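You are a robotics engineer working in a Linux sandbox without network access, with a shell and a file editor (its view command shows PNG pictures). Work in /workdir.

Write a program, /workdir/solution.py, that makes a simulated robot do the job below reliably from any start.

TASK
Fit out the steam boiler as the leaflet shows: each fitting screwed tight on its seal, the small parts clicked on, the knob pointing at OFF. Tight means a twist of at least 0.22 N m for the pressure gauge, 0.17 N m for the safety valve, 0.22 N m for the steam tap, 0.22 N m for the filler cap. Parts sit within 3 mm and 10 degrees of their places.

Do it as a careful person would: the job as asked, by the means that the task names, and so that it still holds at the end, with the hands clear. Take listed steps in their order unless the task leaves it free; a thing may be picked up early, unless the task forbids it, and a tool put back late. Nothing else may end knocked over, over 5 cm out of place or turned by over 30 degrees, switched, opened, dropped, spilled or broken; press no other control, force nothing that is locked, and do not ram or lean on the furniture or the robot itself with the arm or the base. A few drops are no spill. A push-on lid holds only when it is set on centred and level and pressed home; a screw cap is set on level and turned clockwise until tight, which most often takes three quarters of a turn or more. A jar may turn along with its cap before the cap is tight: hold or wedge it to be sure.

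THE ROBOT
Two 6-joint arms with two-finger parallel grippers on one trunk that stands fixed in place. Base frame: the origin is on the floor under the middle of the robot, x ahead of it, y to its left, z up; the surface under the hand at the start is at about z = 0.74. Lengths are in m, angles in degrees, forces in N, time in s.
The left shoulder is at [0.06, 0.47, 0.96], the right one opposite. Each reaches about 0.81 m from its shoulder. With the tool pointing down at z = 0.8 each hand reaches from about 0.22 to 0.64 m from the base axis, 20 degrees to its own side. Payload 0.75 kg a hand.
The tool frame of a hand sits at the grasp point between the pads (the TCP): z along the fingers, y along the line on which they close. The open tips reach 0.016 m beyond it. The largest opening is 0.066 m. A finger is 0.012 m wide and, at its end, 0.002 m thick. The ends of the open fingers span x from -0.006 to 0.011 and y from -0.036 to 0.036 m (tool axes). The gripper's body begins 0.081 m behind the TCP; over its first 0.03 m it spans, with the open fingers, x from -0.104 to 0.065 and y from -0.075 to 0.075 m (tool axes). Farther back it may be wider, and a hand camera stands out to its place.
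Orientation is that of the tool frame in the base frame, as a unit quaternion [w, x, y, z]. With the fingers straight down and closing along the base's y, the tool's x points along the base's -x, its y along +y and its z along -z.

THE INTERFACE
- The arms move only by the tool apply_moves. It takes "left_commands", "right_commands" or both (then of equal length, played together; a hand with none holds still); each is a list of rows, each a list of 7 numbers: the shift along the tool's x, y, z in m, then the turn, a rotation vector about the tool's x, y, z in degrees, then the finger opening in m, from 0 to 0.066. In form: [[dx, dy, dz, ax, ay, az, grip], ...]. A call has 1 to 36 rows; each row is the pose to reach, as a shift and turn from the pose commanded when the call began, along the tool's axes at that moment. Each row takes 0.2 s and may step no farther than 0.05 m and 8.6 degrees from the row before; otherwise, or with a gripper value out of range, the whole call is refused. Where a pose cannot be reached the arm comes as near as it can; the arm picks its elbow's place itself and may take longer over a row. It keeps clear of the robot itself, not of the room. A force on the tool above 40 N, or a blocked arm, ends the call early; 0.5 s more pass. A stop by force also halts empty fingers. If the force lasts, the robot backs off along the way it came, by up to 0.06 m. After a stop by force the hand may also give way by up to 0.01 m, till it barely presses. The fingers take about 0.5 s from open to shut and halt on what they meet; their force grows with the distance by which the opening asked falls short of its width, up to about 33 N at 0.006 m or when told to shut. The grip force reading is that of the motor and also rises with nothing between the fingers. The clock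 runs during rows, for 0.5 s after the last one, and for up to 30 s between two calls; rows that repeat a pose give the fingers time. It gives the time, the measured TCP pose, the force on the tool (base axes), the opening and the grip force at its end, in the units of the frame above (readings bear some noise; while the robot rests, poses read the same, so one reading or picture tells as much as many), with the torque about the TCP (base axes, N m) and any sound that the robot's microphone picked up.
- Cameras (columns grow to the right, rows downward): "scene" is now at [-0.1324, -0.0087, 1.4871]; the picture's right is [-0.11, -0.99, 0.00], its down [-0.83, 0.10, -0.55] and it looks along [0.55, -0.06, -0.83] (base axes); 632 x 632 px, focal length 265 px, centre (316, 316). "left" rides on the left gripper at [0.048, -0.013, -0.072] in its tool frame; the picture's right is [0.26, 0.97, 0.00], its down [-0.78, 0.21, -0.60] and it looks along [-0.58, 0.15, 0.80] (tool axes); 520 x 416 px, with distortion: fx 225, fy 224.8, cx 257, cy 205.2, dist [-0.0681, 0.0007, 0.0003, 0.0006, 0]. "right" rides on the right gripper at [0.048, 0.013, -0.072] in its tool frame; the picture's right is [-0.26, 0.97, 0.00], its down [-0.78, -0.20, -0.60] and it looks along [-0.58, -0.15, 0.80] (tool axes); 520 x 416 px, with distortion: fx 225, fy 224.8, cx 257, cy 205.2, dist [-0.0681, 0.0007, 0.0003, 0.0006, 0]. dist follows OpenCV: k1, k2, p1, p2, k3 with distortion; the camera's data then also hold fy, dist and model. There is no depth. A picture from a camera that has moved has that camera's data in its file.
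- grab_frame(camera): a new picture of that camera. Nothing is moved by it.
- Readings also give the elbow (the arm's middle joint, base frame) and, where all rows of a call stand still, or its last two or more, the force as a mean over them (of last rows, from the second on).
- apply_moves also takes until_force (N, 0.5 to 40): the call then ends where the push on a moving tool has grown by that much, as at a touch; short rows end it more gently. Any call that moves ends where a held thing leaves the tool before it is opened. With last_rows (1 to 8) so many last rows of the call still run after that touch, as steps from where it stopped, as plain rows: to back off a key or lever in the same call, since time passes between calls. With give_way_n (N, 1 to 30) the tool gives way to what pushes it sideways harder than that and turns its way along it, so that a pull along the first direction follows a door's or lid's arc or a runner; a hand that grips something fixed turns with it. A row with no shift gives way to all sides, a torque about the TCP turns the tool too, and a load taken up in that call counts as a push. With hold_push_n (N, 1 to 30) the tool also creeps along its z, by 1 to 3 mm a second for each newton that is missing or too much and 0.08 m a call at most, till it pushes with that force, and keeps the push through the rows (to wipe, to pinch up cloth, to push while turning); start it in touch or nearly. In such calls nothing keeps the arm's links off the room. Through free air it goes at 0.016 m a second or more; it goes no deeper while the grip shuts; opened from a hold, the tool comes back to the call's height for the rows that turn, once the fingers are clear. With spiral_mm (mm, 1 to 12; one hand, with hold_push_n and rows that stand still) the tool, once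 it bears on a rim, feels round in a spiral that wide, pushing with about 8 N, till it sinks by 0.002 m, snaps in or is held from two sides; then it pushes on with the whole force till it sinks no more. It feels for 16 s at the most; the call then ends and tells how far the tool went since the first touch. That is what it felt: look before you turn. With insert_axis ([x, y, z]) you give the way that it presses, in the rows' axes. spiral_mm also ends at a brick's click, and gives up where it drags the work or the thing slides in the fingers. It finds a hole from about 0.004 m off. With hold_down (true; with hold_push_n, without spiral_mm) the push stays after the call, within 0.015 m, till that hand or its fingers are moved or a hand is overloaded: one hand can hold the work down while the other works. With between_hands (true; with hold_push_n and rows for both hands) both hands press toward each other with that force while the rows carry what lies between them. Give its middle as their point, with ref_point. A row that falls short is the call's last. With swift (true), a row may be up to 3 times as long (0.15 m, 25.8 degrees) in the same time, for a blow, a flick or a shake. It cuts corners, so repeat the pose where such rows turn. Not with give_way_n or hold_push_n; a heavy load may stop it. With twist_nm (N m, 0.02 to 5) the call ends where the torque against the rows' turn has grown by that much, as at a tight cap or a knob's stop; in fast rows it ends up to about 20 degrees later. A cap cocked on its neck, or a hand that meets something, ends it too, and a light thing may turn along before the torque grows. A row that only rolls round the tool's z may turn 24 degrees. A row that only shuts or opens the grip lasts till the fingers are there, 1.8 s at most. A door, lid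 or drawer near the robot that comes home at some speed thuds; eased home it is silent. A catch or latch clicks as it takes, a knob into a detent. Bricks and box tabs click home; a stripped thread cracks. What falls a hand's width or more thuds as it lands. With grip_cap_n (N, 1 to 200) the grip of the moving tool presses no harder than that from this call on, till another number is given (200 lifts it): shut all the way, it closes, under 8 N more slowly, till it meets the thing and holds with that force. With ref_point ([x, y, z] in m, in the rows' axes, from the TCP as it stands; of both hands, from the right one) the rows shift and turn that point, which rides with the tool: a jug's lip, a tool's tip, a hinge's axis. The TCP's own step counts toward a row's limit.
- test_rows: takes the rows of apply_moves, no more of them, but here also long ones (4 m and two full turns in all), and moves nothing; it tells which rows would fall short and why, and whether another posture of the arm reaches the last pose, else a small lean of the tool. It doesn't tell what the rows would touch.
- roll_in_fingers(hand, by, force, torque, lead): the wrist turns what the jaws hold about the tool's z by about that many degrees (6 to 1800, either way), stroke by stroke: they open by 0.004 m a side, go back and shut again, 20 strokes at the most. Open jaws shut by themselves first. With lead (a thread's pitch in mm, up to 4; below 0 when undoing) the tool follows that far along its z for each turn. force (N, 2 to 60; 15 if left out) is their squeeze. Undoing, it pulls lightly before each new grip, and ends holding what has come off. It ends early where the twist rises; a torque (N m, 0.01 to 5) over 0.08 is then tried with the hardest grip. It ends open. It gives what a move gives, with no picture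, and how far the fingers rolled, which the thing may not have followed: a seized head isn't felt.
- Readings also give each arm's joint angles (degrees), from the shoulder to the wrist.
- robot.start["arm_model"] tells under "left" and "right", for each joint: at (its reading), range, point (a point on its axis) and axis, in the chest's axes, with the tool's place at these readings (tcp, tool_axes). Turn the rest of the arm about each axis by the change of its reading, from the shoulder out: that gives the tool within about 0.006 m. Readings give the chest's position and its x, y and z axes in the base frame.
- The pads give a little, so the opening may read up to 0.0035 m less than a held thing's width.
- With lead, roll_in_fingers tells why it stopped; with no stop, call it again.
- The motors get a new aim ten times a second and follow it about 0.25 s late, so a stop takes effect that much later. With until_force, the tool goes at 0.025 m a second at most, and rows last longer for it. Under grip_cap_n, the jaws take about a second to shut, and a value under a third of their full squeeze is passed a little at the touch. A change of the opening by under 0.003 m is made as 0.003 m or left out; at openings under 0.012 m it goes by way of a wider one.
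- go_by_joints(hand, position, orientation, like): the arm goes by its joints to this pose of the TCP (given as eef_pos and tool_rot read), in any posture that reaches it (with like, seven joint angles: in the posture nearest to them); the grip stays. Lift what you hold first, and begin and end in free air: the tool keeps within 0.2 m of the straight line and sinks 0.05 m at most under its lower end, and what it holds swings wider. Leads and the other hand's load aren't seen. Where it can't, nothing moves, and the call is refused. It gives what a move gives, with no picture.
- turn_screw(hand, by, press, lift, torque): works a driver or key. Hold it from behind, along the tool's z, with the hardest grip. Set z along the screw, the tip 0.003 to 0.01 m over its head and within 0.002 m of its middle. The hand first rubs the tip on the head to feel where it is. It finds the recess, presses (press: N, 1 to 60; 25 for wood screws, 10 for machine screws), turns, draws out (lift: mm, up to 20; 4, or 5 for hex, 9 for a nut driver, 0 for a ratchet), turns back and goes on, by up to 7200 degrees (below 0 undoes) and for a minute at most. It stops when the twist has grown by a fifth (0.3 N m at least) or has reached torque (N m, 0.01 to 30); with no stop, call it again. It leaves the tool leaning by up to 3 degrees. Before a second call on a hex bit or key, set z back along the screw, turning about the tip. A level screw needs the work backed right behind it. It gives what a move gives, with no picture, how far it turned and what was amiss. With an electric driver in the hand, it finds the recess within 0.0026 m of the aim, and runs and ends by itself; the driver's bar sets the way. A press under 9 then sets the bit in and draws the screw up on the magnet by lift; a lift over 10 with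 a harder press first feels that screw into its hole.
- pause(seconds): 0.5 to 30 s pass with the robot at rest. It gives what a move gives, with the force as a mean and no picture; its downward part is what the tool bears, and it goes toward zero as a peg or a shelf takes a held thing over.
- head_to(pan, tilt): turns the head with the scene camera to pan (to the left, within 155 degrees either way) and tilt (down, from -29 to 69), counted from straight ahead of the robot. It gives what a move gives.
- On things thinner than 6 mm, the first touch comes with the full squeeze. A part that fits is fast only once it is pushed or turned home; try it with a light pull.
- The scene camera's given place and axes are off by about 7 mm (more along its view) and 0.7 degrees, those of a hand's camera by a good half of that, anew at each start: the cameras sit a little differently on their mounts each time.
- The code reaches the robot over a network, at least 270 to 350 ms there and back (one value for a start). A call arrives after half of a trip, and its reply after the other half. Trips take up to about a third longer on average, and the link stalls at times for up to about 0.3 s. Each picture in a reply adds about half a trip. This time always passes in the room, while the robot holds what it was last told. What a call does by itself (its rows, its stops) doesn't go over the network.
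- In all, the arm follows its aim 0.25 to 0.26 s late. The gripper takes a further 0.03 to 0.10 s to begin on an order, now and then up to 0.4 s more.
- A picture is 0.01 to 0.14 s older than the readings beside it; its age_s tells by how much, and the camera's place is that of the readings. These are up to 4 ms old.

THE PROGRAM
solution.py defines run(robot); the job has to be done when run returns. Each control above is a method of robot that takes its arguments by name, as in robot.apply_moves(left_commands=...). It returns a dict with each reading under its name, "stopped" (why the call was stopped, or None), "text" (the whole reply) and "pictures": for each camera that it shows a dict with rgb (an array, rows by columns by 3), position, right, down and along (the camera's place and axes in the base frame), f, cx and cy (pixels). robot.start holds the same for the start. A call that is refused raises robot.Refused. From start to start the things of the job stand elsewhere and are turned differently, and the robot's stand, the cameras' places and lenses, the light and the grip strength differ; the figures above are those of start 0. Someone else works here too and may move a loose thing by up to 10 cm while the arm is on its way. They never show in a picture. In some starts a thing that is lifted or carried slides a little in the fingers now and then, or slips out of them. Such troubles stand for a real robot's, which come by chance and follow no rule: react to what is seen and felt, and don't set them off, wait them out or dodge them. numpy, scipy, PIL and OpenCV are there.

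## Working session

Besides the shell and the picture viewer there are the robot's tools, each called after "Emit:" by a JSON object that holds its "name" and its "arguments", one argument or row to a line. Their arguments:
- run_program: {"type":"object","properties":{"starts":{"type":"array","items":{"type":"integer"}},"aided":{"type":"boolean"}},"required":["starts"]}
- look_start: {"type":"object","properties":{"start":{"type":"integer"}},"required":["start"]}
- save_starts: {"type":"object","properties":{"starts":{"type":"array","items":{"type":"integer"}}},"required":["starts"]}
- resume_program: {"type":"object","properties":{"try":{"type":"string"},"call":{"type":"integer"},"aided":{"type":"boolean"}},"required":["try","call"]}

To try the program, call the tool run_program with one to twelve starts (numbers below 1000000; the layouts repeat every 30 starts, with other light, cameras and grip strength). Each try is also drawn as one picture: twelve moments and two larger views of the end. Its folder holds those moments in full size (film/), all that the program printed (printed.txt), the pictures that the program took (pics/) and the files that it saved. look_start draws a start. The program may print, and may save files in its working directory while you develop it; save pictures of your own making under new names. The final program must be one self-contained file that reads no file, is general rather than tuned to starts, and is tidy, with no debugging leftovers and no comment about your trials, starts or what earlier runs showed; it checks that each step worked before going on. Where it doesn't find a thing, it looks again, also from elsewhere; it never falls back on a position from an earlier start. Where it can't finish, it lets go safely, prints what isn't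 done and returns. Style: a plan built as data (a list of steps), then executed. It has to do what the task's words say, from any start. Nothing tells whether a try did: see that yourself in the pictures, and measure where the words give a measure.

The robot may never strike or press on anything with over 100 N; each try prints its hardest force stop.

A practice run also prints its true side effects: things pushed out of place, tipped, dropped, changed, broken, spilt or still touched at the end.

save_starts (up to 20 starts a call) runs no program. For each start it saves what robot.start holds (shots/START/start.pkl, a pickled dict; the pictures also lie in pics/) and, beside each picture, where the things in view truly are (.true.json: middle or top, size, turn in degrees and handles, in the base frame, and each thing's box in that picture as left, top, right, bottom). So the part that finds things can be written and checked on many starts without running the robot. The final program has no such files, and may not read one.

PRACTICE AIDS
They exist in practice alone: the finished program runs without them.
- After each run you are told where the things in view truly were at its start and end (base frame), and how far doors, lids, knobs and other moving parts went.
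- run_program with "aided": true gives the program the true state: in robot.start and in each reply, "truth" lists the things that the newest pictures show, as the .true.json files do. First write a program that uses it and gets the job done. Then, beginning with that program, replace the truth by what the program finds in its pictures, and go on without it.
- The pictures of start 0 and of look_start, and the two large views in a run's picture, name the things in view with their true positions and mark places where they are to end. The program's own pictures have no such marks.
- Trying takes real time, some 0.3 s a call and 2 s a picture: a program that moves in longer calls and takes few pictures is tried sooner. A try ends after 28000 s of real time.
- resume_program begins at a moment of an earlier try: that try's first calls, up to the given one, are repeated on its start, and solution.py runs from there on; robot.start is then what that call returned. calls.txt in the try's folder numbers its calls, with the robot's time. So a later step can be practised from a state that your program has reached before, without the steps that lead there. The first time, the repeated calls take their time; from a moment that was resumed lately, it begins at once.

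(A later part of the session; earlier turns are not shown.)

Emit:
{"name": "run_program", "arguments": {
  "starts": [0,8,3,5,6],
  "aided": true
}}

```text
start 0: the program ran to its end; ended at 798 s after 495 calls; force stops 2, the hardest at 58 N; side effects: none; picture: runs/067_start0/film.png
truly, at the start (base frame, m): blue seal middle [0.454, 0.379, 0.764], turned -118.0 degrees; red seal middle [0.421, 0.317, 0.764], turned -118.0 degrees; green seal middle [0.52, 0.344, 0.764], turned -118.0 degrees; black seal middle [0.487, 0.282, 0.764], turned -118.0 degrees; strainer middle [0.291, 0.23, 0.759], turned 105.0 degrees; pressure gauge middle [0.568, -0.437, 0.762], turned 49.0 degrees; safety valve middle [0.642, -0.297, 0.753], turned 118.0 degrees; steam tap middle [0.306, -0.402, 0.751], turned 27.0 degrees; filler cap middle [0.57, -0.311, 0.773], turned 96.0 degrees; red handwheel middle [0.374, -0.261, 0.748], turned -95.0 degrees; green lamp lens middle [0.317, -0.006, 0.748], turned -40.0 degrees; heat knob middle [0.69, -0.181, 0.75], turned -176.0 degrees; blue outlet stopper middle [0.388, -0.465, 0.75], turned -123.0 degrees; stopper stand middle [0.305, -0.205, 0.75], turned -90.0 degrees; seal board middle [0.473, 0.329, 0.754], turned -118.0 degrees
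truly, at the end (base frame, m): blue seal middle [0.343, 0.382, 0.742], turned -24.0 degrees; red seal middle [0.496, 0.004, 0.847], turned 163.0 degrees; green seal middle [0.366, -0.344, 0.742], turned -140.0 degrees; black seal middle [0.403, 0.106, 0.847], turned 177.0 degrees; strainer middle [0.403, 0.104, 0.868], turned -180.0 degrees; pressure gauge middle [0.568, -0.437, 0.762], turned 49.0 degrees; safety valve middle [0.642, -0.297, 0.753], turned 118.0 degrees; steam tap middle [0.306, -0.402, 0.751], turned 27.0 degrees; filler cap middle [0.57, -0.311, 0.773], turned 96.0 degrees; red handwheel middle [0.374, -0.261, 0.748], turned -95.0 degrees; green lamp lens middle [0.317, -0.006, 0.748], turned -40.0 degrees; heat knob middle [0.69, -0.181, 0.75], turned -176.0 degrees; blue outlet stopper middle [0.388, -0.465, 0.75], turned -123.0 degrees; seal board middle [0.473, 0.329, 0.754], turned -118.0 degrees; stopper stand middle [0.305, -0.205, 0.75], turned -90.0 degrees; fitting board middle [0.5, -0.305, 0.75], turned -90.0 degrees
ess 15 [ 1.8 -0.2  7.5] 24 0.86 
   press 18 [ 1.9 -0.3  7.4] 26 0.86 
   press 21 [ 2.  -0.2  7.5] 29 0.86 
   press 24 [ 2.1 -0.   7.4] 33 0.86 
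!! 239 stopped in row 1 (right hand): the force on the tool passed its limit at 40 N (the reading
   press 27 [1.9 0.  7.9] 14 0.86 ['stopped in row 1 (right hand): the force on the to']
  seat c243 [-0.   0.1 10.4] tilt 0.6 head -96 [0.494, -0.094, 0.86] y-134.0 t32
green seal, try 2: the green seal is not down on its seat
 plan green seal c253 cost 1.5 right hold 0 final True tilts 3 30
green seal, try 3: the green seal is not seen in the hand
FAILED green seal
== red seal t493 c286
 plan red seal c286 cost 2.2 left hold 0 final True tilts 30 30
  peck c328 [0. 0.] err [-0.2  0.5 17.1  0.1  0.1 -0.1] w 24.8 [0.494, 0.006, 0.864] y163.0 t1 
   press 3 [ 0.7 -0.9 15.4] 9 0.863 
   press 6 [ 0.8 -0.9 14.8] 17 0.862 
   press 9 [ 0.9 -0.8 12.4] 14 0.86 
   press 12 [ 1.3 -1.4  6.1] 18 0.853 
   press 12 [ 1.  -1.8  2.8] 21 0.85 
   press 12 [ 1.2 -1.9  2.7] 24 0.85 
   press 15 [ 1.3 -1.8  2.6] 27 0.85 
   press 18 [ 1.3 -1.9  2.6] 27 0.85 
   press 21 [ 1.4 -1.9  2.4] 32 0.85 
   press 24 [ 1.4 -1.9  2.4] 33 0.85 
   press 27 [ 1.3 -1.8  2.3] 38 0.85 
  seat c343 [ 0.2 -0.8  7.6] tilt 0.6 head -15 [0.495, 0.004, 0.85] y163.0 t0
   press 3 [1.4 0.2 2.3] 22 0.85 
   press 6 [ 1.4 -0.   2.2] 15 0.85 
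   press 9 [ 1.4  0.1 -0.8] 23 0.847 
   press 9 [ 1.7 -0.1 -1.1] 21 0.847 
   press 12 [ 1.7 -0.1 -1.1] 23 0.847 
   press 15 [ 1.8 -0.  -1.2] 26 0.847 
   press 18 [ 1.8 -0.1 -1.3] 27 0.847 
   press 21 [ 2.  -0.2 -1.5] 32 0.847 
  seat c375 [ 0.6 -0.8  4.3] tilt 0.2 head -13 [0.496, 0.004, 0.847] y163.0 t0
ck red_seal 375
== blue seal t608 c375
 plan blue seal c375 cost 1.4 left hold 0 final True tilts 7 7
blue seal, try 1: the blue seal sits badly in the hand
!! 404 stopped in row 1 (left hand): the force on the tool passed its limit at 58 N (the readings
 plan blue seal c414 cost 2.3 left hold 0 final True tilts 7 7
blue seal, try 2: the fingers missed the blue seal
 plan blue seal c435 cost 2.3 left hold 0 final True tilts 8 7
blue seal, try 3: the fingers missed the blue seal
FAILED blue seal
== strainer t745 c458
 plan strainer c458 cost 0.1 left hold 0 final True tilts 0 0
  peck c487 [0. 0.] err [-0.  -0.6 -0.3 -0.2  0.  -0.1] w 3.2 [0.402, 0.105, 0.869] y-179.0 t3 
  seat c490 [-0.4 -1.1  8.5] tilt 2.2 head -1 [0.403, 0.104, 0.868] y-180.0 t0
ck strainer 490
END t798 cpu 49 undone ['green seal', 'blue seal']

start 8: the program ran to its end; ended at 651 s after 408 calls; force stops 2, the hardest at 44 N; side effects: none; picture: runs/067_start8/film.png
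truly, at the start (base frame, m): blue seal middle [0.461, 0.338, 0.764], turned -113.0 degrees; red seal middle [0.434, 0.274, 0.764], turned -113.0 degrees; green seal middle [0.53, 0.309, 0.764], turned -113.0 degrees; black seal middle [0.503, 0.245, 0.764], turned -113.0 degrees; strainer middle [0.337, 0.265, 0.759], turned -64.0 degrees; pressure gauge middle [0.551, -0.24, 0.762], turned 22.0 degrees; safety valve middle [0.395, -0.407, 0.753], turned -116.0 degrees; steam tap middle [0.416, -0.492, 0.751], turned -12.0 degrees; filler cap middle [0.597, -0.401, 0.769], turned 41.0 degrees; red handwheel middle [0.309, -0.34, 0.748], turned -155.0 degrees; red lamp lens middle [0.276, -0.067, 0.748], turned -156.0 degrees; green lamp lens middle [0.323, 0.325, 0.748], turned 58.0 degrees; heat knob middle [0.376, -0.296, 0.75], turned -114.0 degrees; blue outlet stopper middle [0.481, -0.502, 0.75], turned 137.0 degrees; seal board middle [0.484, 0.291, 0.754], turned -113.0 degrees; stopper stand middle [0.305, -0.255, 0.75], turned -90.0 degrees
truly, at the end (base frame, m): blue seal middle [0.495, 0.055, 0.847], turned 164.0 degrees; red seal middle [0.495, -0.044, 0.847], turned 155.0 degrees; black seal middle [0.404, 0.054, 0.847], turned 149.0 degrees; strainer middle [0.403, 0.056, 0.868], turned 162.0 degrees; pressure gauge middle [0.551, -0.24, 0.762], turned 22.0 degrees; safety valve middle [0.395, -0.407, 0.753], turned -116.0 degrees; steam tap middle [0.416, -0.492, 0.751], turned -12.0 degrees; filler cap middle [0.597, -0.401, 0.769], turned 41.0 degrees; red handwheel middle [0.309, -0.34, 0.748], turned -155.0 degrees; red lamp lens middle [0.285, 0.035, 0.748], turned -164.0 degrees; green lamp lens middle [0.323, 0.325, 0.748], turned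 58.0 degrees; heat knob middle [0.376, -0.296, 0.75], turned -114.0 degrees; blue outlet stopper middle [0.481, -0.502, 0.75], turned 137.0 degrees; stopper stand middle [0.305, -0.255, 0.75], turned -90.0 degrees; fitting board middle [0.5, -0.355, 0.75], turned -90.0 degrees; seal board middle [0.483, 0.293, 0.754], turned -114.0 degrees
t c220 [ 0.1  0.6 18.9] tilt 6.9 head 1 [0.495, -0.144, 0.862] y-148.0 t6
   press 3 [0.2 1.4 0.4] 15 0.847 
   press 6 [0.2 1.5 0.3] 19 0.847 
   press 9 [0.1 1.5 0.3] 15 0.847 
   press 12 [0.2 1.4 0.2] 23 0.847 
   press 15 [0.2 1.5 0.2] 24 0.847 
   press 18 [0.4 1.5 0. ] 32 0.847 
   press 21 [0.4 1.4 0. ] 29 0.847 
  seat c254 [0.5 0.6 3.9] tilt 1.2 head -0 [0.496, -0.144, 0.847] y-147.0 t0
ck green_seal 254
== red seal t434 c254
 plan red seal c254 cost 2.9 left hold 0 final True tilts 37 38
  peck c280 [0. 0.] err [-0.1  0.1 16.   0.3  0.  -0. ] w 24.6 [0.494, -0.044, 0.863] y156.0 t0 
   press 3 [ 0.7 -0.2 16. ] 10 0.863 
   press 6 [ 1.5 -0.8 14.6] 18 0.862 
   press 9 [ 1.6 -0.9 14.4] 15 0.862 
   press 12 [ 1.7 -0.8 13.1] 17 0.861 
   press 15 [1.4 0.4 2.9] 22 0.85 
   press 15 [1.8 0.3 1.8] 28 0.85 
   press 18 [1.8 0.2 1.9] 29 0.85 
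   press 21 [1.9 0.2 1.8] 37 0.85 
   press 24 [2.  0.2 1.8] 39 0.85 
!! 290 stopped in row 2 (left hand): the force on the tool passed its limit at 44 N (the readings
   press 27 [1.6 0.3 1.9] 4 0.85 ['stopped in row 2 (left hand): the force on the too']
  seat c294 [0.7 0.4 6.6] tilt 0.9 head -13 [0.496, -0.044, 0.85] y155.0 t1
   press 3 [1.9 2.5 2.6] 11 0.85 
   press 6 [1.9 2.6 1.2] 14 0.849 
   press 9 [1.8 2.5 1.2] 16 0.849 
   press 12 [ 1.6  2.4 -0.4] 18 0.847 
   press 15 [ 1.7  2.4 -0.6] 23 0.847 
   press 18 [ 1.7  2.5 -0.6] 28 0.847 
   press 21 [ 1.7  2.5 -0.6] 29 0.847 
  seat c325 [0.2 0.6 3.9] tilt 0.1 head -12 [0.495, -0.044, 0.847] y155.0 t0
ck red_seal 325
== blue seal t533 c325
 plan blue seal c325 cost 1.8 left hold 0 final True tilts 22 23
  peck c351 [0. 0.] err [-0.6 -0.2 15.3  0.4  0.5  0.1] w 21.0 [0.494, 0.055, 0.864] y164.0 t2 
   press 3 [ 0.5 -1.  13.9] 11 0.862 
   press 6 [ 1.  -1.2 12. ] 9 0.86 
   press 9 [0.  0.3 6.1] 15 0.854 
   press 9 [ 0.  -0.   2.9] 14 0.851 
   press 9 [-0.  -0.3 -0.7] 14 0.848 
   press 9 [ 0.3 -0.5 -1.4] 22 0.847 
   press 12 [ 0.4 -0.7 -1.7] 25 0.847 
   press 15 [ 0.5 -0.6 -1.7] 28 0.847 
   press 18 [ 0.6 -0.6 -1.6] 29 0.847 
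   press 21 [ 0.4 -0.5 -1.5] 30 0.847 
  seat c365 [ 0.  -0.6  4.1] tilt 0.5 head -30 [0.495, 0.055, 0.847] y164.0 t0
ck blue_seal 365
== strainer t588 c365
 plan strainer c365 cost 0.1 left hold 0 final True tilts 7 7
  peck c399 [0. 0.] err [ 0.4 -0.1  1.  -0.  -0.3 -0. ] w 3.0 [0.403, 0.055, 0.869] y163.0 t3 
  seat c402 [0.5 0.8 9.2] tilt 0.5 head -17 [0.403, 0.056, 0.868] y162.0 t0
ck strainer 402
END t651 cpu 46 undone []

start 3: the program ran to its end; ended at 1618 s after 631 calls; force stops 1, the hardest at 40 N; side effects: none; picture: runs/067_start3/film.png
truly, at the start (base frame, m): blue seal middle [0.525, 0.285, 0.764], turned -96.0 degrees; red seal middle [0.518, 0.215, 0.764], turned -96.0 degrees; green seal middle [0.6, 0.277, 0.764], turned -96.0 degrees; black seal middle [0.593, 0.207, 0.764], turned -96.0 degrees; strainer middle [0.365, 0.199, 0.759], turned -171.0 degrees; pressure gauge middle [0.68, -0.437, 0.762], turned -82.0 degrees; safety valve middle [0.655, -0.26, 0.753], turned 134.0 degrees; steam tap middle [0.36, -0.508, 0.751], turned -130.0 degrees; filler cap middle [0.564, -0.52, 0.763], turned -152.0 degrees; red handwheel middle [0.466, -0.489, 0.748], turned -86.0 degrees; red lamp lens middle [0.48, 0.364, 0.748], turned 23.0 degrees; green lamp lens middle [0.403, 0.263, 0.748], turned -41.0 degrees; heat knob middle [0.363, -0.137, 0.75], turned -179.0 degrees; blue outlet stopper middle [0.347, 0.147, 0.75], turned 113.0 degrees; stopper stand middle [0.355, -0.255, 0.75], turned -90.0 degrees; fitting board middle [0.537, -0.354, 0.75], turned -99.0 degrees
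truly, at the end (base frame, m): blue seal middle [0.525, 0.285, 0.764], turned -96.0 degrees; red seal middle [0.518, 0.215, 0.764], turned -96.0 degrees; green seal middle [0.6, 0.277, 0.764], turned -96.0 degrees; black seal middle [0.593, 0.207, 0.764], turned -96.0 degrees; pressure gauge middle [0.68, -0.437, 0.762], turned -82.0 degrees; safety valve middle [0.545, -0.045, 0.882], turned 180.0 degrees; steam tap middle [0.36, -0.508, 0.751], turned -130.0 degrees; filler cap middle [0.453, 0.055, 0.872], turned -164.0 degrees; red handwheel middle [0.466, -0.489, 0.748], turned -86.0 degrees; red lamp lens middle [0.48, 0.364, 0.748], turned 23.0 degrees; green lamp lens middle [0.403, 0.263, 0.748], turned -41.0 degrees; heat knob middle [0.363, -0.137, 0.75], turned -179.0 degrees; blue outlet stopper middle [0.347, 0.147, 0.75], turned 113.0 degrees; stopper stand middle [0.355, -0.255, 0.75], turned -90.0 degrees; fitting board middle [0.537, -0.354, 0.75], turned -99.0 degrees; seal board middle [0.561, 0.246, 0.754], turned -96.0 degrees
 [0.545, -0.045, 0.882] y180.0 t0 
  turn 75 w 12.7 z 924.8 Tt -0.01 [-18. -22.   0.] [0.545, -0.045, 0.882] y180.0 t0 
  turn 75 w 12.4 z 927.1 Tt 0.01 [-14. -20.  -0.] [0.545, -0.045, 0.882] y180.0 t0 
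  turn 75 w 12.7 z 925.7 Tt -0.01 [-17. -23.   1.] [0.545, -0.045, 0.882] y180.0 t0 
  turn 75 w 11.8 z 928.1 Tt 0.01 [-10. -18.   0.] [0.545, -0.045, 0.882] y180.0 t0 
safety valve, try 2: the safety valve does not come tight
  strokes c533 right 75 lean 38
  turn 75 w 23.6 z 905.3 Tt -0.13 [-18. -23.  -3.] [0.545, -0.045, 0.882] y179.0 t0 
  turn 75 w 23.6 z 909.1 Tt -0.14 [-18. -22.   0.] [0.545, -0.045, 0.882] y179.0 t0 
  turn 75 w 23.2 z 908.4 Tt -0.13 [-18. -22.  -0.] [0.545, -0.045, 0.882] y179.0 t0 
  turn 75 w 23.2 z 908.0 Tt -0.20 [-16. -22.  -0.] [0.545, -0.045, 0.882] y179.0 t0 
!! 563 stopped in row 7 (right hand): the torque grew by the amount asked; the commanded pose is 
  turn 20 w 23.6 z 909.1 Tt 0.05 [-12.  -8.  -4.] [0.545, -0.045, 0.882] y180.0 t0 ['stopped in row 7 (right hand): the torque grew by ']
  turn 75 w 11.8 z 926.4 Tt -0.01 [-14. -21.   1.] [0.545, -0.045, 0.882] y180.0 t0 
  turn 75 w 11.5 z 927.2 Tt 0.00 [-11. -18.  -0.] [0.545, -0.045, 0.882] y180.0 t0 
  turn 75 w 11.8 z 926.8 Tt 0.04 [-12. -18.   0.] [0.545, -0.045, 0.882] y180.0 t0 
  turn 75 w 11.5 z 927.3 Tt 0.03 [-12. -19.  -1.] [0.545, -0.045, 0.882] y180.0 t0 
  turn 75 w 11.8 z 926.4 Tt 0.04 [-12. -19.  -0.] [0.545, -0.045, 0.882] y180.0 t0 
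  turn 69 w 0.0 z 930.7 Tt -0.04 [-5. -5. -2.] [0.545, -0.045, 0.882] y180.0 t0 ['stopped in row 21 (right hand): the held thing lef']
  turn 69 w 0.0 z 932.3 Tt -0.02 [-6. -7. -2.] [0.545, -0.045, 0.882] y180.0 t0 ['stopped in row 21 (right hand): the held thing lef']
  turn 75 w 0.0 z 931.1 Tt 0.03 [4. 4. 1.] [0.545, -0.045, 0.882] y180.0 t0 ['stopped in row 22 (right hand): the held thing lef']
  turn 75 w 11.8 z 927.6 Tt -0.05 [-12. -19.   0.] [0.545, -0.045, 0.882] y180.0 t0 
  turn 75 w 11.8 z 927.8 Tt -0.00 [-12. -19.   1.] [0.545, -0.045, 0.882] y180.0 t0 
  turn 75 w 4.7 z 930.5 Tt 0.02 [ -8. -15.   4.] [0.545, -0.045, 0.882] y180.0 t0 
  turn 69 w 0.0 z 932.2 Tt -0.06 [-5. -7. -2.] [0.545, -0.045, 0.882] y180.0 t0 ['stopped in row 21 (right hand): the held thing lef']
  turn 57 w 0.0 z 932.4 Tt -0.06 [7. 8. 2.] [0.545, -0.045, 0.882] y180.0 t0 ['stopped in row 19 (right hand): the held thing lef']
safety valve, try 3: the safety valve does not come tight
FAILED safety valve
END t1618 cpu 41 undone ['safety valve']

start 5: the program ran to its end; ended at 513 s after 296 calls; force stops 0; side effects: none; picture: runs/067_start5/film.png
truly, at the start (base frame, m): red seal middle [0.475, 0.34, 0.764], turned -101.0 degrees; green seal middle [0.562, 0.394, 0.764], turned -101.0 degrees; black seal middle [0.548, 0.326, 0.764], turned -101.0 degrees; strainer middle [0.343, 0.398, 0.759], turned -115.0 degrees; pressure gauge middle [0.604, -0.074, 0.762], turned -105.0 degrees; safety valve middle [0.354, -0.378, 0.753], turned -91.0 degrees; steam tap middle [0.525, -0.176, 0.751], turned 84.0 degrees; filler cap middle [0.359, -0.439, 0.763], turned -54.0 degrees; red handwheel middle [0.307, -0.246, 0.748], turned 153.0 degrees; red lamp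 lens middle [0.296, 0.169, 0.748], turned 131.0 degrees; heat knob middle [0.724, -0.22, 0.75], turned 177.0 degrees; blue outlet stopper middle [0.383, -0.137, 0.75], turned 97.0 degrees; stopper stand middle [0.305, -0.155, 0.75], turned -90.0 degrees; fitting board middle [0.439, -0.294, 0.75], turned -81.0 degrees; seal board middle [0.521, 0.367, 0.754], turned -101.0 degrees
truly, at the end (base frame, m): blue seal middle [0.488, 0.409, 0.764], turned -101.0 degrees; red seal middle [0.475, 0.34, 0.764], turned -101.0 degrees; green seal middle [0.562, 0.394, 0.764], turned -101.0 degrees; black seal middle [0.548, 0.326, 0.764], turned -101.0 degrees; strainer middle [0.343, 0.398, 0.759], turned -115.0 degrees; pressure gauge middle [0.604, -0.074, 0.762], turned -105.0 degrees; safety valve middle [0.354, -0.378, 0.753], turned -91.0 degrees; steam tap middle [0.525, -0.176, 0.751], turned 84.0 degrees; filler cap middle [0.359, -0.439, 0.763], turned -54.0 degrees; red handwheel middle [0.307, -0.246, 0.748], turned 153.0 degrees; red lamp lens middle [0.429, 0.085, 0.849], turned 124.0 degrees; heat knob middle [0.724, -0.22, 0.75], turned 177.0 degrees; blue outlet stopper middle [0.403, -0.05, 0.862], turned -176.0 degrees; fitting board middle [0.439, -0.294, 0.75], turned -81.0 degrees; seal board middle [0.521, 0.367, 0.754], turned -101.0 degrees; stopper stand middle [0.305, -0.155, 0.75], turned -90.0 degrees
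ck survey 53
missing []
== green lens t133 c53
 plan green lens c53 cost inf left hold 0 final True tilts 135 135
green lens, try 1: no hand can bring the green lens to its place
 plan green lens c64 cost inf left hold 0 final True tilts 135 135
green lens, try 2: no hand can bring the green lens to its place
 plan green lens c74 cost inf left hold 0 final True tilts 135 135
green lens, try 3: no hand can bring the green lens to its place
FAILED green lens
== red lens t217 c76
 plan red lens c76 cost 0.2 left hold 0 final True tilts 15 15
  peck c113 [0. 0.] err [ 2.3  0.6  3.8  0.  -0.7 -0.1] w 16.1 [0.43, 0.085, 0.856] y126.0 t2 
   press 3 [ 0.9  1.4 -1.1] 14 0.852 
   press 3 [ 0.9  0.8 -3. ] 7 0.85 
  seat c119 [-0.1  0.2 -0.2] tilt 0.6 head -0 [0.429, 0.085, 0.85] y124.0 t0
   press 3 [-0.1  0.  -0.6] 15 0.849 
   press 6 [-0.2 -0.1 -0.6] 17 0.849 
   press 9 [-0.1 -0.1 -0.7] 17 0.849 
   press 12 [-0.1 -0.2 -0.8] 19 0.849 
   press 15 [ 0.3 -0.3 -0.8] 23 0.849 
   press 18 [ 0.4 -0.2 -0.9] 28 0.849 
   press 21 [ 0.3 -0.3 -0.9] 26 0.849 
  seat c147 [ 0.1 -0.  -0.3] tilt 0.7 head -0 [0.429, 0.085, 0.849] y124.0 t0
ck red_lens 147
== blue stopper t303 c147
 plan blue stopper c147 cost 5.1 right hold 0 final False tilts 17 1
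 plan blue stopper c176 cost 2.3 right hold 0 final True tilts 54 38
  peck c204 [0. 0.] err [ 2.2 -0.3 14.   0.2 -0.4 -0.4] w 18.4 [0.405, -0.05, 0.878] y177.0 t1 
  peck c242 [0.9 0. ] err [ 0.9  0.9 13.4  0.4 -0.5  0. ] w 18.4 [0.404, -0.049, 0.877] y-178.0 t1 
  peck c265 [-0.4  0.8] err [ 1.  -0.5  1.1 -0.2 -0.  -0.3] w 18.4 [0.403, -0.049, 0.865] y-176.0 t1 
   press 3 [ 1.2 -0.8 -0. ] 8 0.863 
   press 6 [ 1.3 -0.7 -0.2] 11 0.863 
   press 9 [ 1.1 -1.  -1.7] 16 0.862 ['heard: snap']
  seat c272 [0.2 0.4 2.9] tilt 0.7 head 1 [0.403, -0.05, 0.862] y-176.0 t0
  seat c272 [0.2 0.4 2.9] tilt 0.7 head 1 [0.403, -0.05, 0.862] y-176.0 t0
ck blue_stopper 272
== heat knob t464 c272
 plan heat knob c272 cost inf left hold 0 final True tilts 135 135
heat knob, try 1: no hand can bring the heat knob to its place
 plan heat knob c281 cost inf left hold 0 final True tilts 135 135
heat knob, try 2: no hand can bring the heat knob to its place
 plan heat knob c292 cost inf left hold 0 final True tilts 135 135
heat knob, try 3: no hand can bring the heat knob to its place
FAILED heat knob
END t512 cpu 57 undone ['green lens', 'heat knob']

start 6: the program ran to its end; ended at 607 s after 264 calls; force stops 0; side effects: none; picture: runs/067_start6/film.png
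truly, at the start (base frame, m): blue seal middle [0.369, 0.36, 0.764], turned -82.0 degrees; red seal middle [0.379, 0.291, 0.764], turned -82.0 degrees; green seal middle [0.444, 0.371, 0.764], turned -82.0 degrees; black seal middle [0.453, 0.301, 0.764], turned -82.0 degrees; strainer middle [0.544, 0.359, 0.759], turned 143.0 degrees; pressure gauge middle [0.355, -0.367, 0.762], turned 95.0 degrees; safety valve middle [0.306, -0.061, 0.753], turned -47.0 degrees; steam tap middle [0.54, -0.257, 0.751], turned -2.0 degrees; filler cap middle [0.491, -0.14, 0.765], turned -169.0 degrees; red handwheel middle [0.359, -0.097, 0.748], turned -2.0 degrees; green lamp lens middle [0.337, 0.102, 0.748], turned 2.0 degrees; heat knob middle [0.454, -0.316, 0.75], turned -66.0 degrees; blue outlet stopper middle [0.436, -0.208, 0.75], turned -48.0 degrees; stopper stand middle [0.355, -0.155, 0.75], turned -90.0 degrees; seal board middle [0.414, 0.331, 0.754], turned -82.0 degrees; fitting board middle [0.635, -0.299, 0.75], turned -116.0 degrees
truly, at the end (base frame, m): blue seal middle [0.369, 0.36, 0.764], turned -82.0 degrees; red seal middle [0.379, 0.291, 0.764], turned -82.0 degrees; green seal middle [0.444, 0.371, 0.764], turned -82.0 degrees; black seal middle [0.453, 0.301, 0.764], turned -82.0 degrees; strainer middle [0.544, 0.359, 0.759], turned 143.0 degrees; pressure gauge middle [0.326, -0.27, 0.76], turned 107.0 degrees; safety valve middle [0.306, -0.061, 0.753], turned -47.0 degrees; steam tap middle [0.475, -0.421, 0.751], turned 3.0 degrees; filler cap middle [0.491, -0.14, 0.765], turned -169.0 degrees; red handwheel middle [0.617, 0.019, 0.748], turned 114.0 degrees; green lamp lens middle [0.337, 0.102, 0.748], turned 2.0 degrees; heat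 knob middle [0.454, -0.316, 0.75], turned -66.0 degrees; blue outlet stopper middle [0.436, -0.208, 0.75], turned -48.0 degrees; seal board middle [0.414, 0.331, 0.754], turned -82.0 degrees; stopper stand middle [0.355, -0.155, 0.75], turned -90.0 degrees
ck survey 46
missing []
== steam tap t111 c46
 plan steam tap c46 cost 2.9 right hold 0 final True tilts 56 45
steam tap, try 1: the steam tap is not where it was
 plan steam tap c60 cost 4.9 right hold 0 final False tilts 5 6
steam tap, try 2: the steam tap is not where it was
 plan steam tap c95 cost 1.7 right hold 0 final True tilts 58 38
steam tap, try 3: the steam tap is not where it was
FAILED steam tap
== pressure gauge t234 c103
 plan pressure gauge c103 cost 2.3 right hold 0 final False tilts 7 7
pressure gauge, try 1: the pressure gauge is not where it was
The pressure gauge is nowhere to be seen.
FAILED pressure gauge
== red handwheel t463 c178
 plan red handwheel c178 cost 1.9 right hold 0 final True tilts 30 30
  peck c225 [0. 0.] err [ 0.5 -0.5  1.9 -0.1 -0.3  0.1] w 37.8 [0.546, -0.044, 0.905] y45.0 t3 
   press 3 [-0.7 -0.1 -1.1] 6 0.902 
   press 3 [-0.7 -0.2 -4.5] 7 0.899 
red handwheel, try 1: the red handwheel is not seen on its site
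 plan red handwheel c250 cost inf left hold 0 final True tilts 135 135
red handwheel, try 2: no hand can bring the red handwheel to its place
 plan red handwheel c260 cost inf left hold 0 final True tilts 135 135
red handwheel, try 3: no hand can bring the red handwheel to its place
FAILED red handwheel
END t606 cpu 117 undone ['steam tap', 'pressure gauge', 'red handwheel']
```

```bash
cd /workdir; head -75 runs/067_start0/printed.txt | cut -c1-170; echo ------; head -40 runs/067_start8/printed.txt | cut -c1-170
```

```text
ck survey 50
missing []
== black seal t124 c50
 plan black seal c50 cost inf left hold 0 final True tilts 135 135
black seal, try 1: no hand can bring the black seal to its place
 plan black seal c60 cost 0.6 left hold 0 final True tilts 0 0
  peck c108 [0. 0.] err [-0.7  0.2 -3.7 -0.  -0.2 -0.1] w 48.6 [0.402, 0.105, 0.871] y175.0 t3 
  seat c111 [0.3 0.7 9.4] tilt 4.4 head 3 [0.403, 0.106, 0.853] y176.0 t12
   press 3 [-0.1 -0.2  1.2] 17 0.849 
   press 6 [-0.2 -0.4  1.2] 16 0.848 
   press 9 [-0.2 -0.5  0.8] 16 0.848 
   press 12 [ 0.1 -0.2 -0.4] 16 0.847 
   press 15 [ 0.1 -0.2 -0.5] 20 0.847 
   press 18 [ 0.1 -0.2 -0.5] 24 0.847 
   press 21 [ 0.2 -0.2 -0.6] 27 0.847 
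  seat c147 [0.6 0.8 4.4] tilt 1.2 head 4 [0.403, 0.106, 0.847] y177.0 t0
ck black_seal 147
== green seal t274 c147
 plan green seal c147 cost 7.9 left hold 0 final False tilts 0 0
green seal, try 1: the green seal is not where it was
 plan green seal c182 cost 4.5 right hold 1 final True tilts 7 8
  peck c206 [0. 0.] err [-0.6  0.1 -0.7 -0.   0.1  0.2] w 6.6 [0.494, -0.095, 0.865] y-136.0 t1 
  seat c209 [-1.2  0.6 17.8] tilt 2.6 head -94 [0.494, -0.094, 0.86] y-125.0 t35
   press 3 [ 1.7 -0.2  7.9] 21 0.86 
   press 6 [ 1.7 -0.2  7.8] 16 0.86 
   press 9 [ 1.7 -0.2  7.7] 18 0.86 
   press 12 [ 1.8 -0.2  7.6] 22 0.86 
   press 15 [ 1.8 -0.2  7.5] 24 0.86 
   press 18 [ 1.9 -0.3  7.4] 26 0.86 
   press 21 [ 2.  -0.2  7.5] 29 0.86 
   press 24 [ 2.1 -0.   7.4] 33 0.86 
!! 239 stopped in row 1 (right hand): the force on the tool passed its limit at 40 N (the reading
   press 27 [1.9 0.  7.9] 14 0.86 ['stopped in row 1 (right hand): the force on the to']
  seat c243 [-0.   0.1 10.4] tilt 0.6 head -96 [0.494, -0.094, 0.86] y-134.0 t32
green seal, try 2: the green seal is not down on its seat
 plan green seal c253 cost 1.5 right hold 0 final True tilts 3 30
green seal, try 3: the green seal is not seen in the hand
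FAILED green seal
== red seal t493 c286
 plan red seal c286 cost 2.2 left hold 0 final True tilts 30 30
  peck c328 [0. 0.] err [-0.2  0.5 17.1  0.1  0.1 -0.1] w 24.8 [0.494, 0.006, 0.864] y163.0 t1 
   press 3 [ 0.7 -0.9 15.4] 9 0.863 
   press 6 [ 0.8 -0.9 14.8] 17 0.862 
   press 9 [ 0.9 -0.8 12.4] 14 0.86 
   press 12 [ 1.3 -1.4  6.1] 18 0.853 
   press 12 [ 1.  -1.8  2.8] 21 0.85 
   press 12 [ 1.2 -1.9  2.7] 24 0.85 
   press 15 [ 1.3 -1.8  2.6] 27 0.85 
   press 18 [ 1.3 -1.9  2.6] 27 0.85 
   press 21 [ 1.4 -1.9  2.4] 32 0.85 
   press 24 [ 1.4 -1.9  2.4] 33 0.85 
   press 27 [ 1.3 -1.8  2.3] 38 0.85 
  seat c343 [ 0.2 -0.8  7.6] tilt 0.6 head -15 [0.495, 0.004, 0.85] y163.0 t0
   press 3 [1.4 0.2 2.3] 22 0.85 
   press 6 [ 1.4 -0.   2.2] 15 0.85 
   press 9 [ 1.4  0.1 -0.8] 23 0.847 
   press 9 [ 1.7 -0.1 -1.1] 21 0.847 
   press 12 [ 1.7 -0.1 -1.1] 23 0.847 
   press 15 [ 1.8 -0.  -1.2] 26 0.847 
   press 18 [ 1.8 -0.1 -1.3] 27 0.847 
   press 21 [ 2.  -0.2 -1.5] 32 0.847 
  seat c375 [ 0.6 -0.8  4.3] tilt 0.2 head -13 [0.496, 0.004, 0.847] y163.0 t0
ck red_seal 375
== blue seal t608 c375
 plan blue seal c375 cost 1.4 left hold 0 final True tilts 7 7
blue seal, try 1: the blue seal sits badly in the hand
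!! 404 stopped in row 1 (left hand): the force on the tool passed its limit at 58 N (the readings
 plan blue seal c414 cost 2.3 left hold 0 final True tilts 7 7
blue seal, try 2: the fingers missed the blue seal
 plan blue seal c435 cost 2.3 left hold 0 final True tilts 8 7
blue seal, try 3: the fingers missed the blue seal
FAILED blue seal
== strainer t745 c458
 plan strainer c458 cost 0.1 left hold 0 final True tilts 0 0
  peck c487 [0. 0.] err [-0.  -0.6 -0.3 -0.2  0.  -0.1] w 3.2 [0.402, 0.105, 0.869] y-179.0 t3 
------
ck survey 51
missing []
== black seal t122 c51
 plan black seal c51 cost 0.7 left hold 0 final True tilts 7 8
  peck c83 [0. 0.] err [ 0.1 -0.1 -4.8 -0.2 -0.   0.1] w 48.9 [0.402, 0.056, 0.872] y149.0 t1 
  seat c86 [-0.3  0.1 29. ] tilt 1.4 head -30 [0.402, 0.056, 0.872] y149.0 t1
   press 3 [ 1.2 -0.5 -0.2] 14 0.847 
   press 6 [ 1.1 -0.4 -0.2] 14 0.847 
   press 9 [ 1.2 -0.4 -0.2] 24 0.847 
   press 12 [ 1.2 -0.4 -0.2] 20 0.847 
   press 15 [ 1.2 -0.4 -0.2] 23 0.847 
   press 18 [ 1.2 -0.4 -0.2] 26 0.847 
   press 21 [ 1.2 -0.4 -0.1] 27 0.847 
  seat c124 [ 0.4 -1.   4.5] tilt 0.8 head -31 [0.404, 0.054, 0.847] y149.0 t0
ck black_seal 124
== green seal t245 c124
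 plan green seal c124 cost 7.5 left hold 0 final False tilts 7 8
 plan green seal c147 cost 4.6 right hold 1 final True tilts 7 8
!! 159 stopped in row 1 (right hand): the force on the tool passed its limit at 40 N (the reading
green seal, try 1: the right arm was stopped: stopped in row 1 (right hand): the force on the tool passed its limit at 40 N (the readings are from after the stop); the co
 plan green seal c171 cost 4.5 right hold 1 final True tilts 7 8
  peck c217 [0. 0.] err [ 0.8  0.6  0.   0.  -0.2 -0. ] w 6.3 [0.496, -0.144, 0.865] y-148.0 t1 
  seat c220 [ 0.1  0.6 18.9] tilt 6.9 head 1 [0.495, -0.144, 0.862] y-148.0 t6
   press 3 [0.2 1.4 0.4] 15 0.847 
   press 6 [0.2 1.5 0.3] 19 0.847 
   press 9 [0.1 1.5 0.3] 15 0.847 
   press 12 [0.2 1.4 0.2] 23 0.847 
   press 15 [0.2 1.5 0.2] 24 0.847 
   press 18 [0.4 1.5 0. ] 32 0.847 
   press 21 [0.4 1.4 0. ] 29 0.847 
  seat c254 [0.5 0.6 3.9] tilt 1.2 head -0 [0.496, -0.144, 0.847] y-147.0 t0
ck green_seal 254
== red seal t434 c254
 plan red seal c254 cost 2.9 left hold 0 final True tilts 37 38
  peck c280 [0. 0.] err [-0.1  0.1 16.   0.3  0.  -0. ] w 24.6 [0.494, -0.044, 0.863] y156.0 t0 
   press 3 [ 0.7 -0.2 16. ] 10 0.863 
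   press 6 [ 1.5 -0.8 14.6] 18 0.862 
   press 9 [ 1.6 -0.9 14.4] 15 0.862 
   press 12 [ 1.7 -0.8 13.1] 17 0.861 
   press 15 [1.4 0.4 2.9] 22 0.85 
```

```bash
cd /workdir && head -62 runs/067_start3/printed.txt | cut -c1-170
```

```text
ck survey 49
missing []
== strainer t117 c49
 plan strainer c49 cost 0.3 left hold 0 final True tilts 15 15
  peck c97 [0. 0.] err [ 1.2 -1.  19.  -0.4 -0.4  0.1] w 3.1 [0.453, 0.055, 0.888] y-74.0 t4 
  peck c123 [0.9 0. ] err [ 0.6 -0.6  0.1 -0.1 -0.1  0.1] w 3.1 [0.453, 0.054, 0.869] y-74.0 t3 
  seat c126 [ 0.3 -0.3  8.7] tilt 1.3 head 104 [0.453, 0.054, 0.868] y-74.0 t0
ck strainer 126
== filler cap t226 c126
 plan filler cap c126 cost 1.2 right hold 0 final True tilts 37 38
  peck c162 [0. 0.] err [ 0.6 -0.7  0.4 -0.   0.2  0.2] w 49.0 [0.453, 0.055, 0.878] y-164.0 t0 
  seat c165 [ 0.2 -0.1 15. ] tilt 3.7 head -7 [0.453, 0.055, 0.878] y-165.0 t0
  strokes c165 left 135 lean 30
  turn 135 w 48.7 z 902.4 Tt 0.20 [-19.  14.  -4.] [0.453, 0.055, 0.877] y59.0 t0 
  turn 135 w 49.0 z 905.5 Tt -0.14 [-19.  13.   0.] [0.453, 0.055, 0.876] y-76.0 t0 
  turn 135 w 48.4 z 904.8 Tt -0.15 [-19.  13.   0.] [0.453, 0.055, 0.876] y149.0 t0 
  turn 135 w 49.0 z 903.6 Tt -0.15 [-18.  13.  -0.] [0.453, 0.055, 0.875] y15.0 t0 
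  turn 135 w 48.7 z 902.8 Tt -0.20 [-18.  15.   1.] [0.453, 0.055, 0.874] y-120.0 t0 
  turn 135 w 49.0 z 902.5 Tt -0.14 [-20.  16.   0.] [0.453, 0.055, 0.873] y106.0 t0 
  turn 135 w 48.7 z 901.4 Tt -0.16 [-19.  13.  -1.] [0.453, 0.055, 0.873] y-30.0 t0 
  turn 133 w 49.0 z 900.0 Tt -0.22 [-20.  15.   0.] [0.453, 0.055, 0.872] y-164.0 t0 
!! 214 stopped in row 3 (left hand): the torque grew by the amount asked; the commanded pose is n
  turn 0 w 49.0 z 900.5 Tt 0.12 [-12.  21.  -8.] [0.453, 0.055, 0.872] y-164.0 t0 ['stopped in row 3 (left hand): the torque grew by t']
!! 219 stopped in row 3 (left hand): the torque grew by the amount asked; the commanded pose is n
  turn 2 w 48.7 z 904.3 Tt 0.29 [-10.  20.  -0.] [0.453, 0.055, 0.872] y-164.0 t0 ['stopped in row 3 (left hand): the torque grew by t']
  seat c224 [-0.4 -0.4  8.9] tilt 0.5 head -5 [0.453, 0.055, 0.872] y-164.0 t0
ck filler_cap 224
== safety valve t477 c224
 plan safety valve c224 cost 5.2 right hold 0 final False tilts 22 16
 plan safety valve c246 cost 1.8 right hold 0 final True tilts 45 45
  peck c272 [0. 0.] err [-0.5 -0.9 -1.8 -0.8  0.3  0.2] w 24.2 [0.545, -0.045, 0.886] y179.0 t0 
  seat c275 [-0.3 -0.  12.6] tilt 0.4 head -2 [0.545, -0.045, 0.886] y179.0 t0
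  strokes c275 right 75 lean 38
!! 285 stopped in row 22 (right hand): the force on the tool passed its limit at 40 N (the readin
  turn 75 w 23.6 z 900.0 Tt 0.05 [14. 18.  5.] [0.545, -0.045, 0.886] y103.0 t0 ['stopped in row 22 (right hand): the force on the t']
  turn 75 w 12.7 z 929.5 Tt 0.02 [-18. -23.  -0.] [0.545, -0.045, 0.886] y27.0 t0 
  turn 73 w 12.7 z 928.4 Tt -0.02 [-15. -20.   1.] [0.545, -0.045, 0.885] y-48.0 t0 
  turn 73 w 12.7 z 928.5 Tt -0.03 [-18. -22.  -0.] [0.545, -0.045, 0.885] y-123.0 t0 
  turn 73 w 12.7 z 927.7 Tt -0.00 [-17. -21.   1.] [0.545, -0.045, 0.885] y160.0 t0 
  turn 75 w 12.7 z 926.9 Tt 0.04 [-19. -23.   0.] [0.545, -0.045, 0.884] y84.0 t0 
  turn 73 w 12.7 z 928.3 Tt -0.02 [-17. -20.  -0.] [0.545, -0.045, 0.884] y8.0 t0 
  turn 73 w 12.7 z 927.0 Tt -0.02 [-15. -20.   0.] [0.545, -0.045, 0.884] y-67.0 t0 
  turn 73 w 12.7 z 926.3 Tt 0.06 [-16. -21.   1.] [0.545, -0.045, 0.884] y-141.0 t0 
  turn 73 w 12.7 z 926.1 Tt 0.01 [-17. -22.   1.] [0.545, -0.045, 0.883] y142.0 t0 
  turn 73 w 12.7 z 925.1 Tt 0.02 [-15. -20.   0.] [0.545, -0.045, 0.883] y67.0 t0 
  turn 75 w 12.7 z 925.2 Tt 0.01 [-18. -23.   0.] [0.545, -0.045, 0.883] y-8.0 t0 
  turn 73 w 12.7 z 926.0 Tt 0.03 [-15. -20.  -1.] [0.545, -0.045, 0.882] y-84.0 t0 
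  turn 75 w 12.7 z 925.6 Tt -0.02 [-18. -22.   0.] [0.545, -0.045, 0.882] y-159.0 t0 
  turn 75 w 12.7 z 925.4 Tt -0.08 [-19. -22.   0.] [0.545, -0.045, 0.882] y-166.0 t0 
  turn 73 w 11.8 z 927.9 Tt 0.04 [-12. -18.   0.] [0.545, -0.045, 0.882] y-166.0 t0 
  turn 73 w 12.7 z 924.8 Tt -0.03 [-18. -23.  -1.] [0.545, -0.045, 0.882] y-166.0 t0 
  turn 75 w 12.1 z 927.1 Tt 0.05 [-12. -20.   0.] [0.545, -0.045, 0.882] y-166.0 t0 
  turn 73 w 11.8 z 928.0 Tt 0.01 [-13. -19.  -0.] [0.545, -0.045, 0.882] y-166.0 t0 
  turn 73 w 12.1 z 927.2 Tt 0.08 [-12. -20.   0.] [0.545, -0.045, 0.882] y-166.0 t0 
  turn 75 w 0.0 z 932.3 Tt -0.00 [-6. -7. -1.] [0.545, -0.045, 0.882] y-166.0 t0 ['stopped in row 22 (right hand): the held thing lef']
  turn 75 w 0.0 z 932.4 Tt 0.00 [-7. -7. -2.] [0.545, -0.045, 0.882] y-166.0 t0 ['stopped in row 22 (right hand): the held thing lef']
  turn 75 w 12.1 z 927.7 Tt 0.05 [-12. -18.   0.] [0.545, -0.045, 0.882] y-166.0 t0 
  turn 73 w 11.8 z 927.9 Tt 0.02 [-12. -19.  -0.] [0.545, -0.045, 0.882] y-166.0 t0 
  turn 75 w 12.7 z 925.2 Tt -0.05 [-18. -21.  -1.] [0.545, -0.045, 0.882] y-167.0 t0 
safety valve, try 1: the safety valve does not come tight
  strokes c398 right 75 lean 38
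  turn 75 w 23.6 z 907.0 Tt -0.10 [-19. -23.  -3.] [0.545, -0.045, 0.882] y179.0 t0 
```

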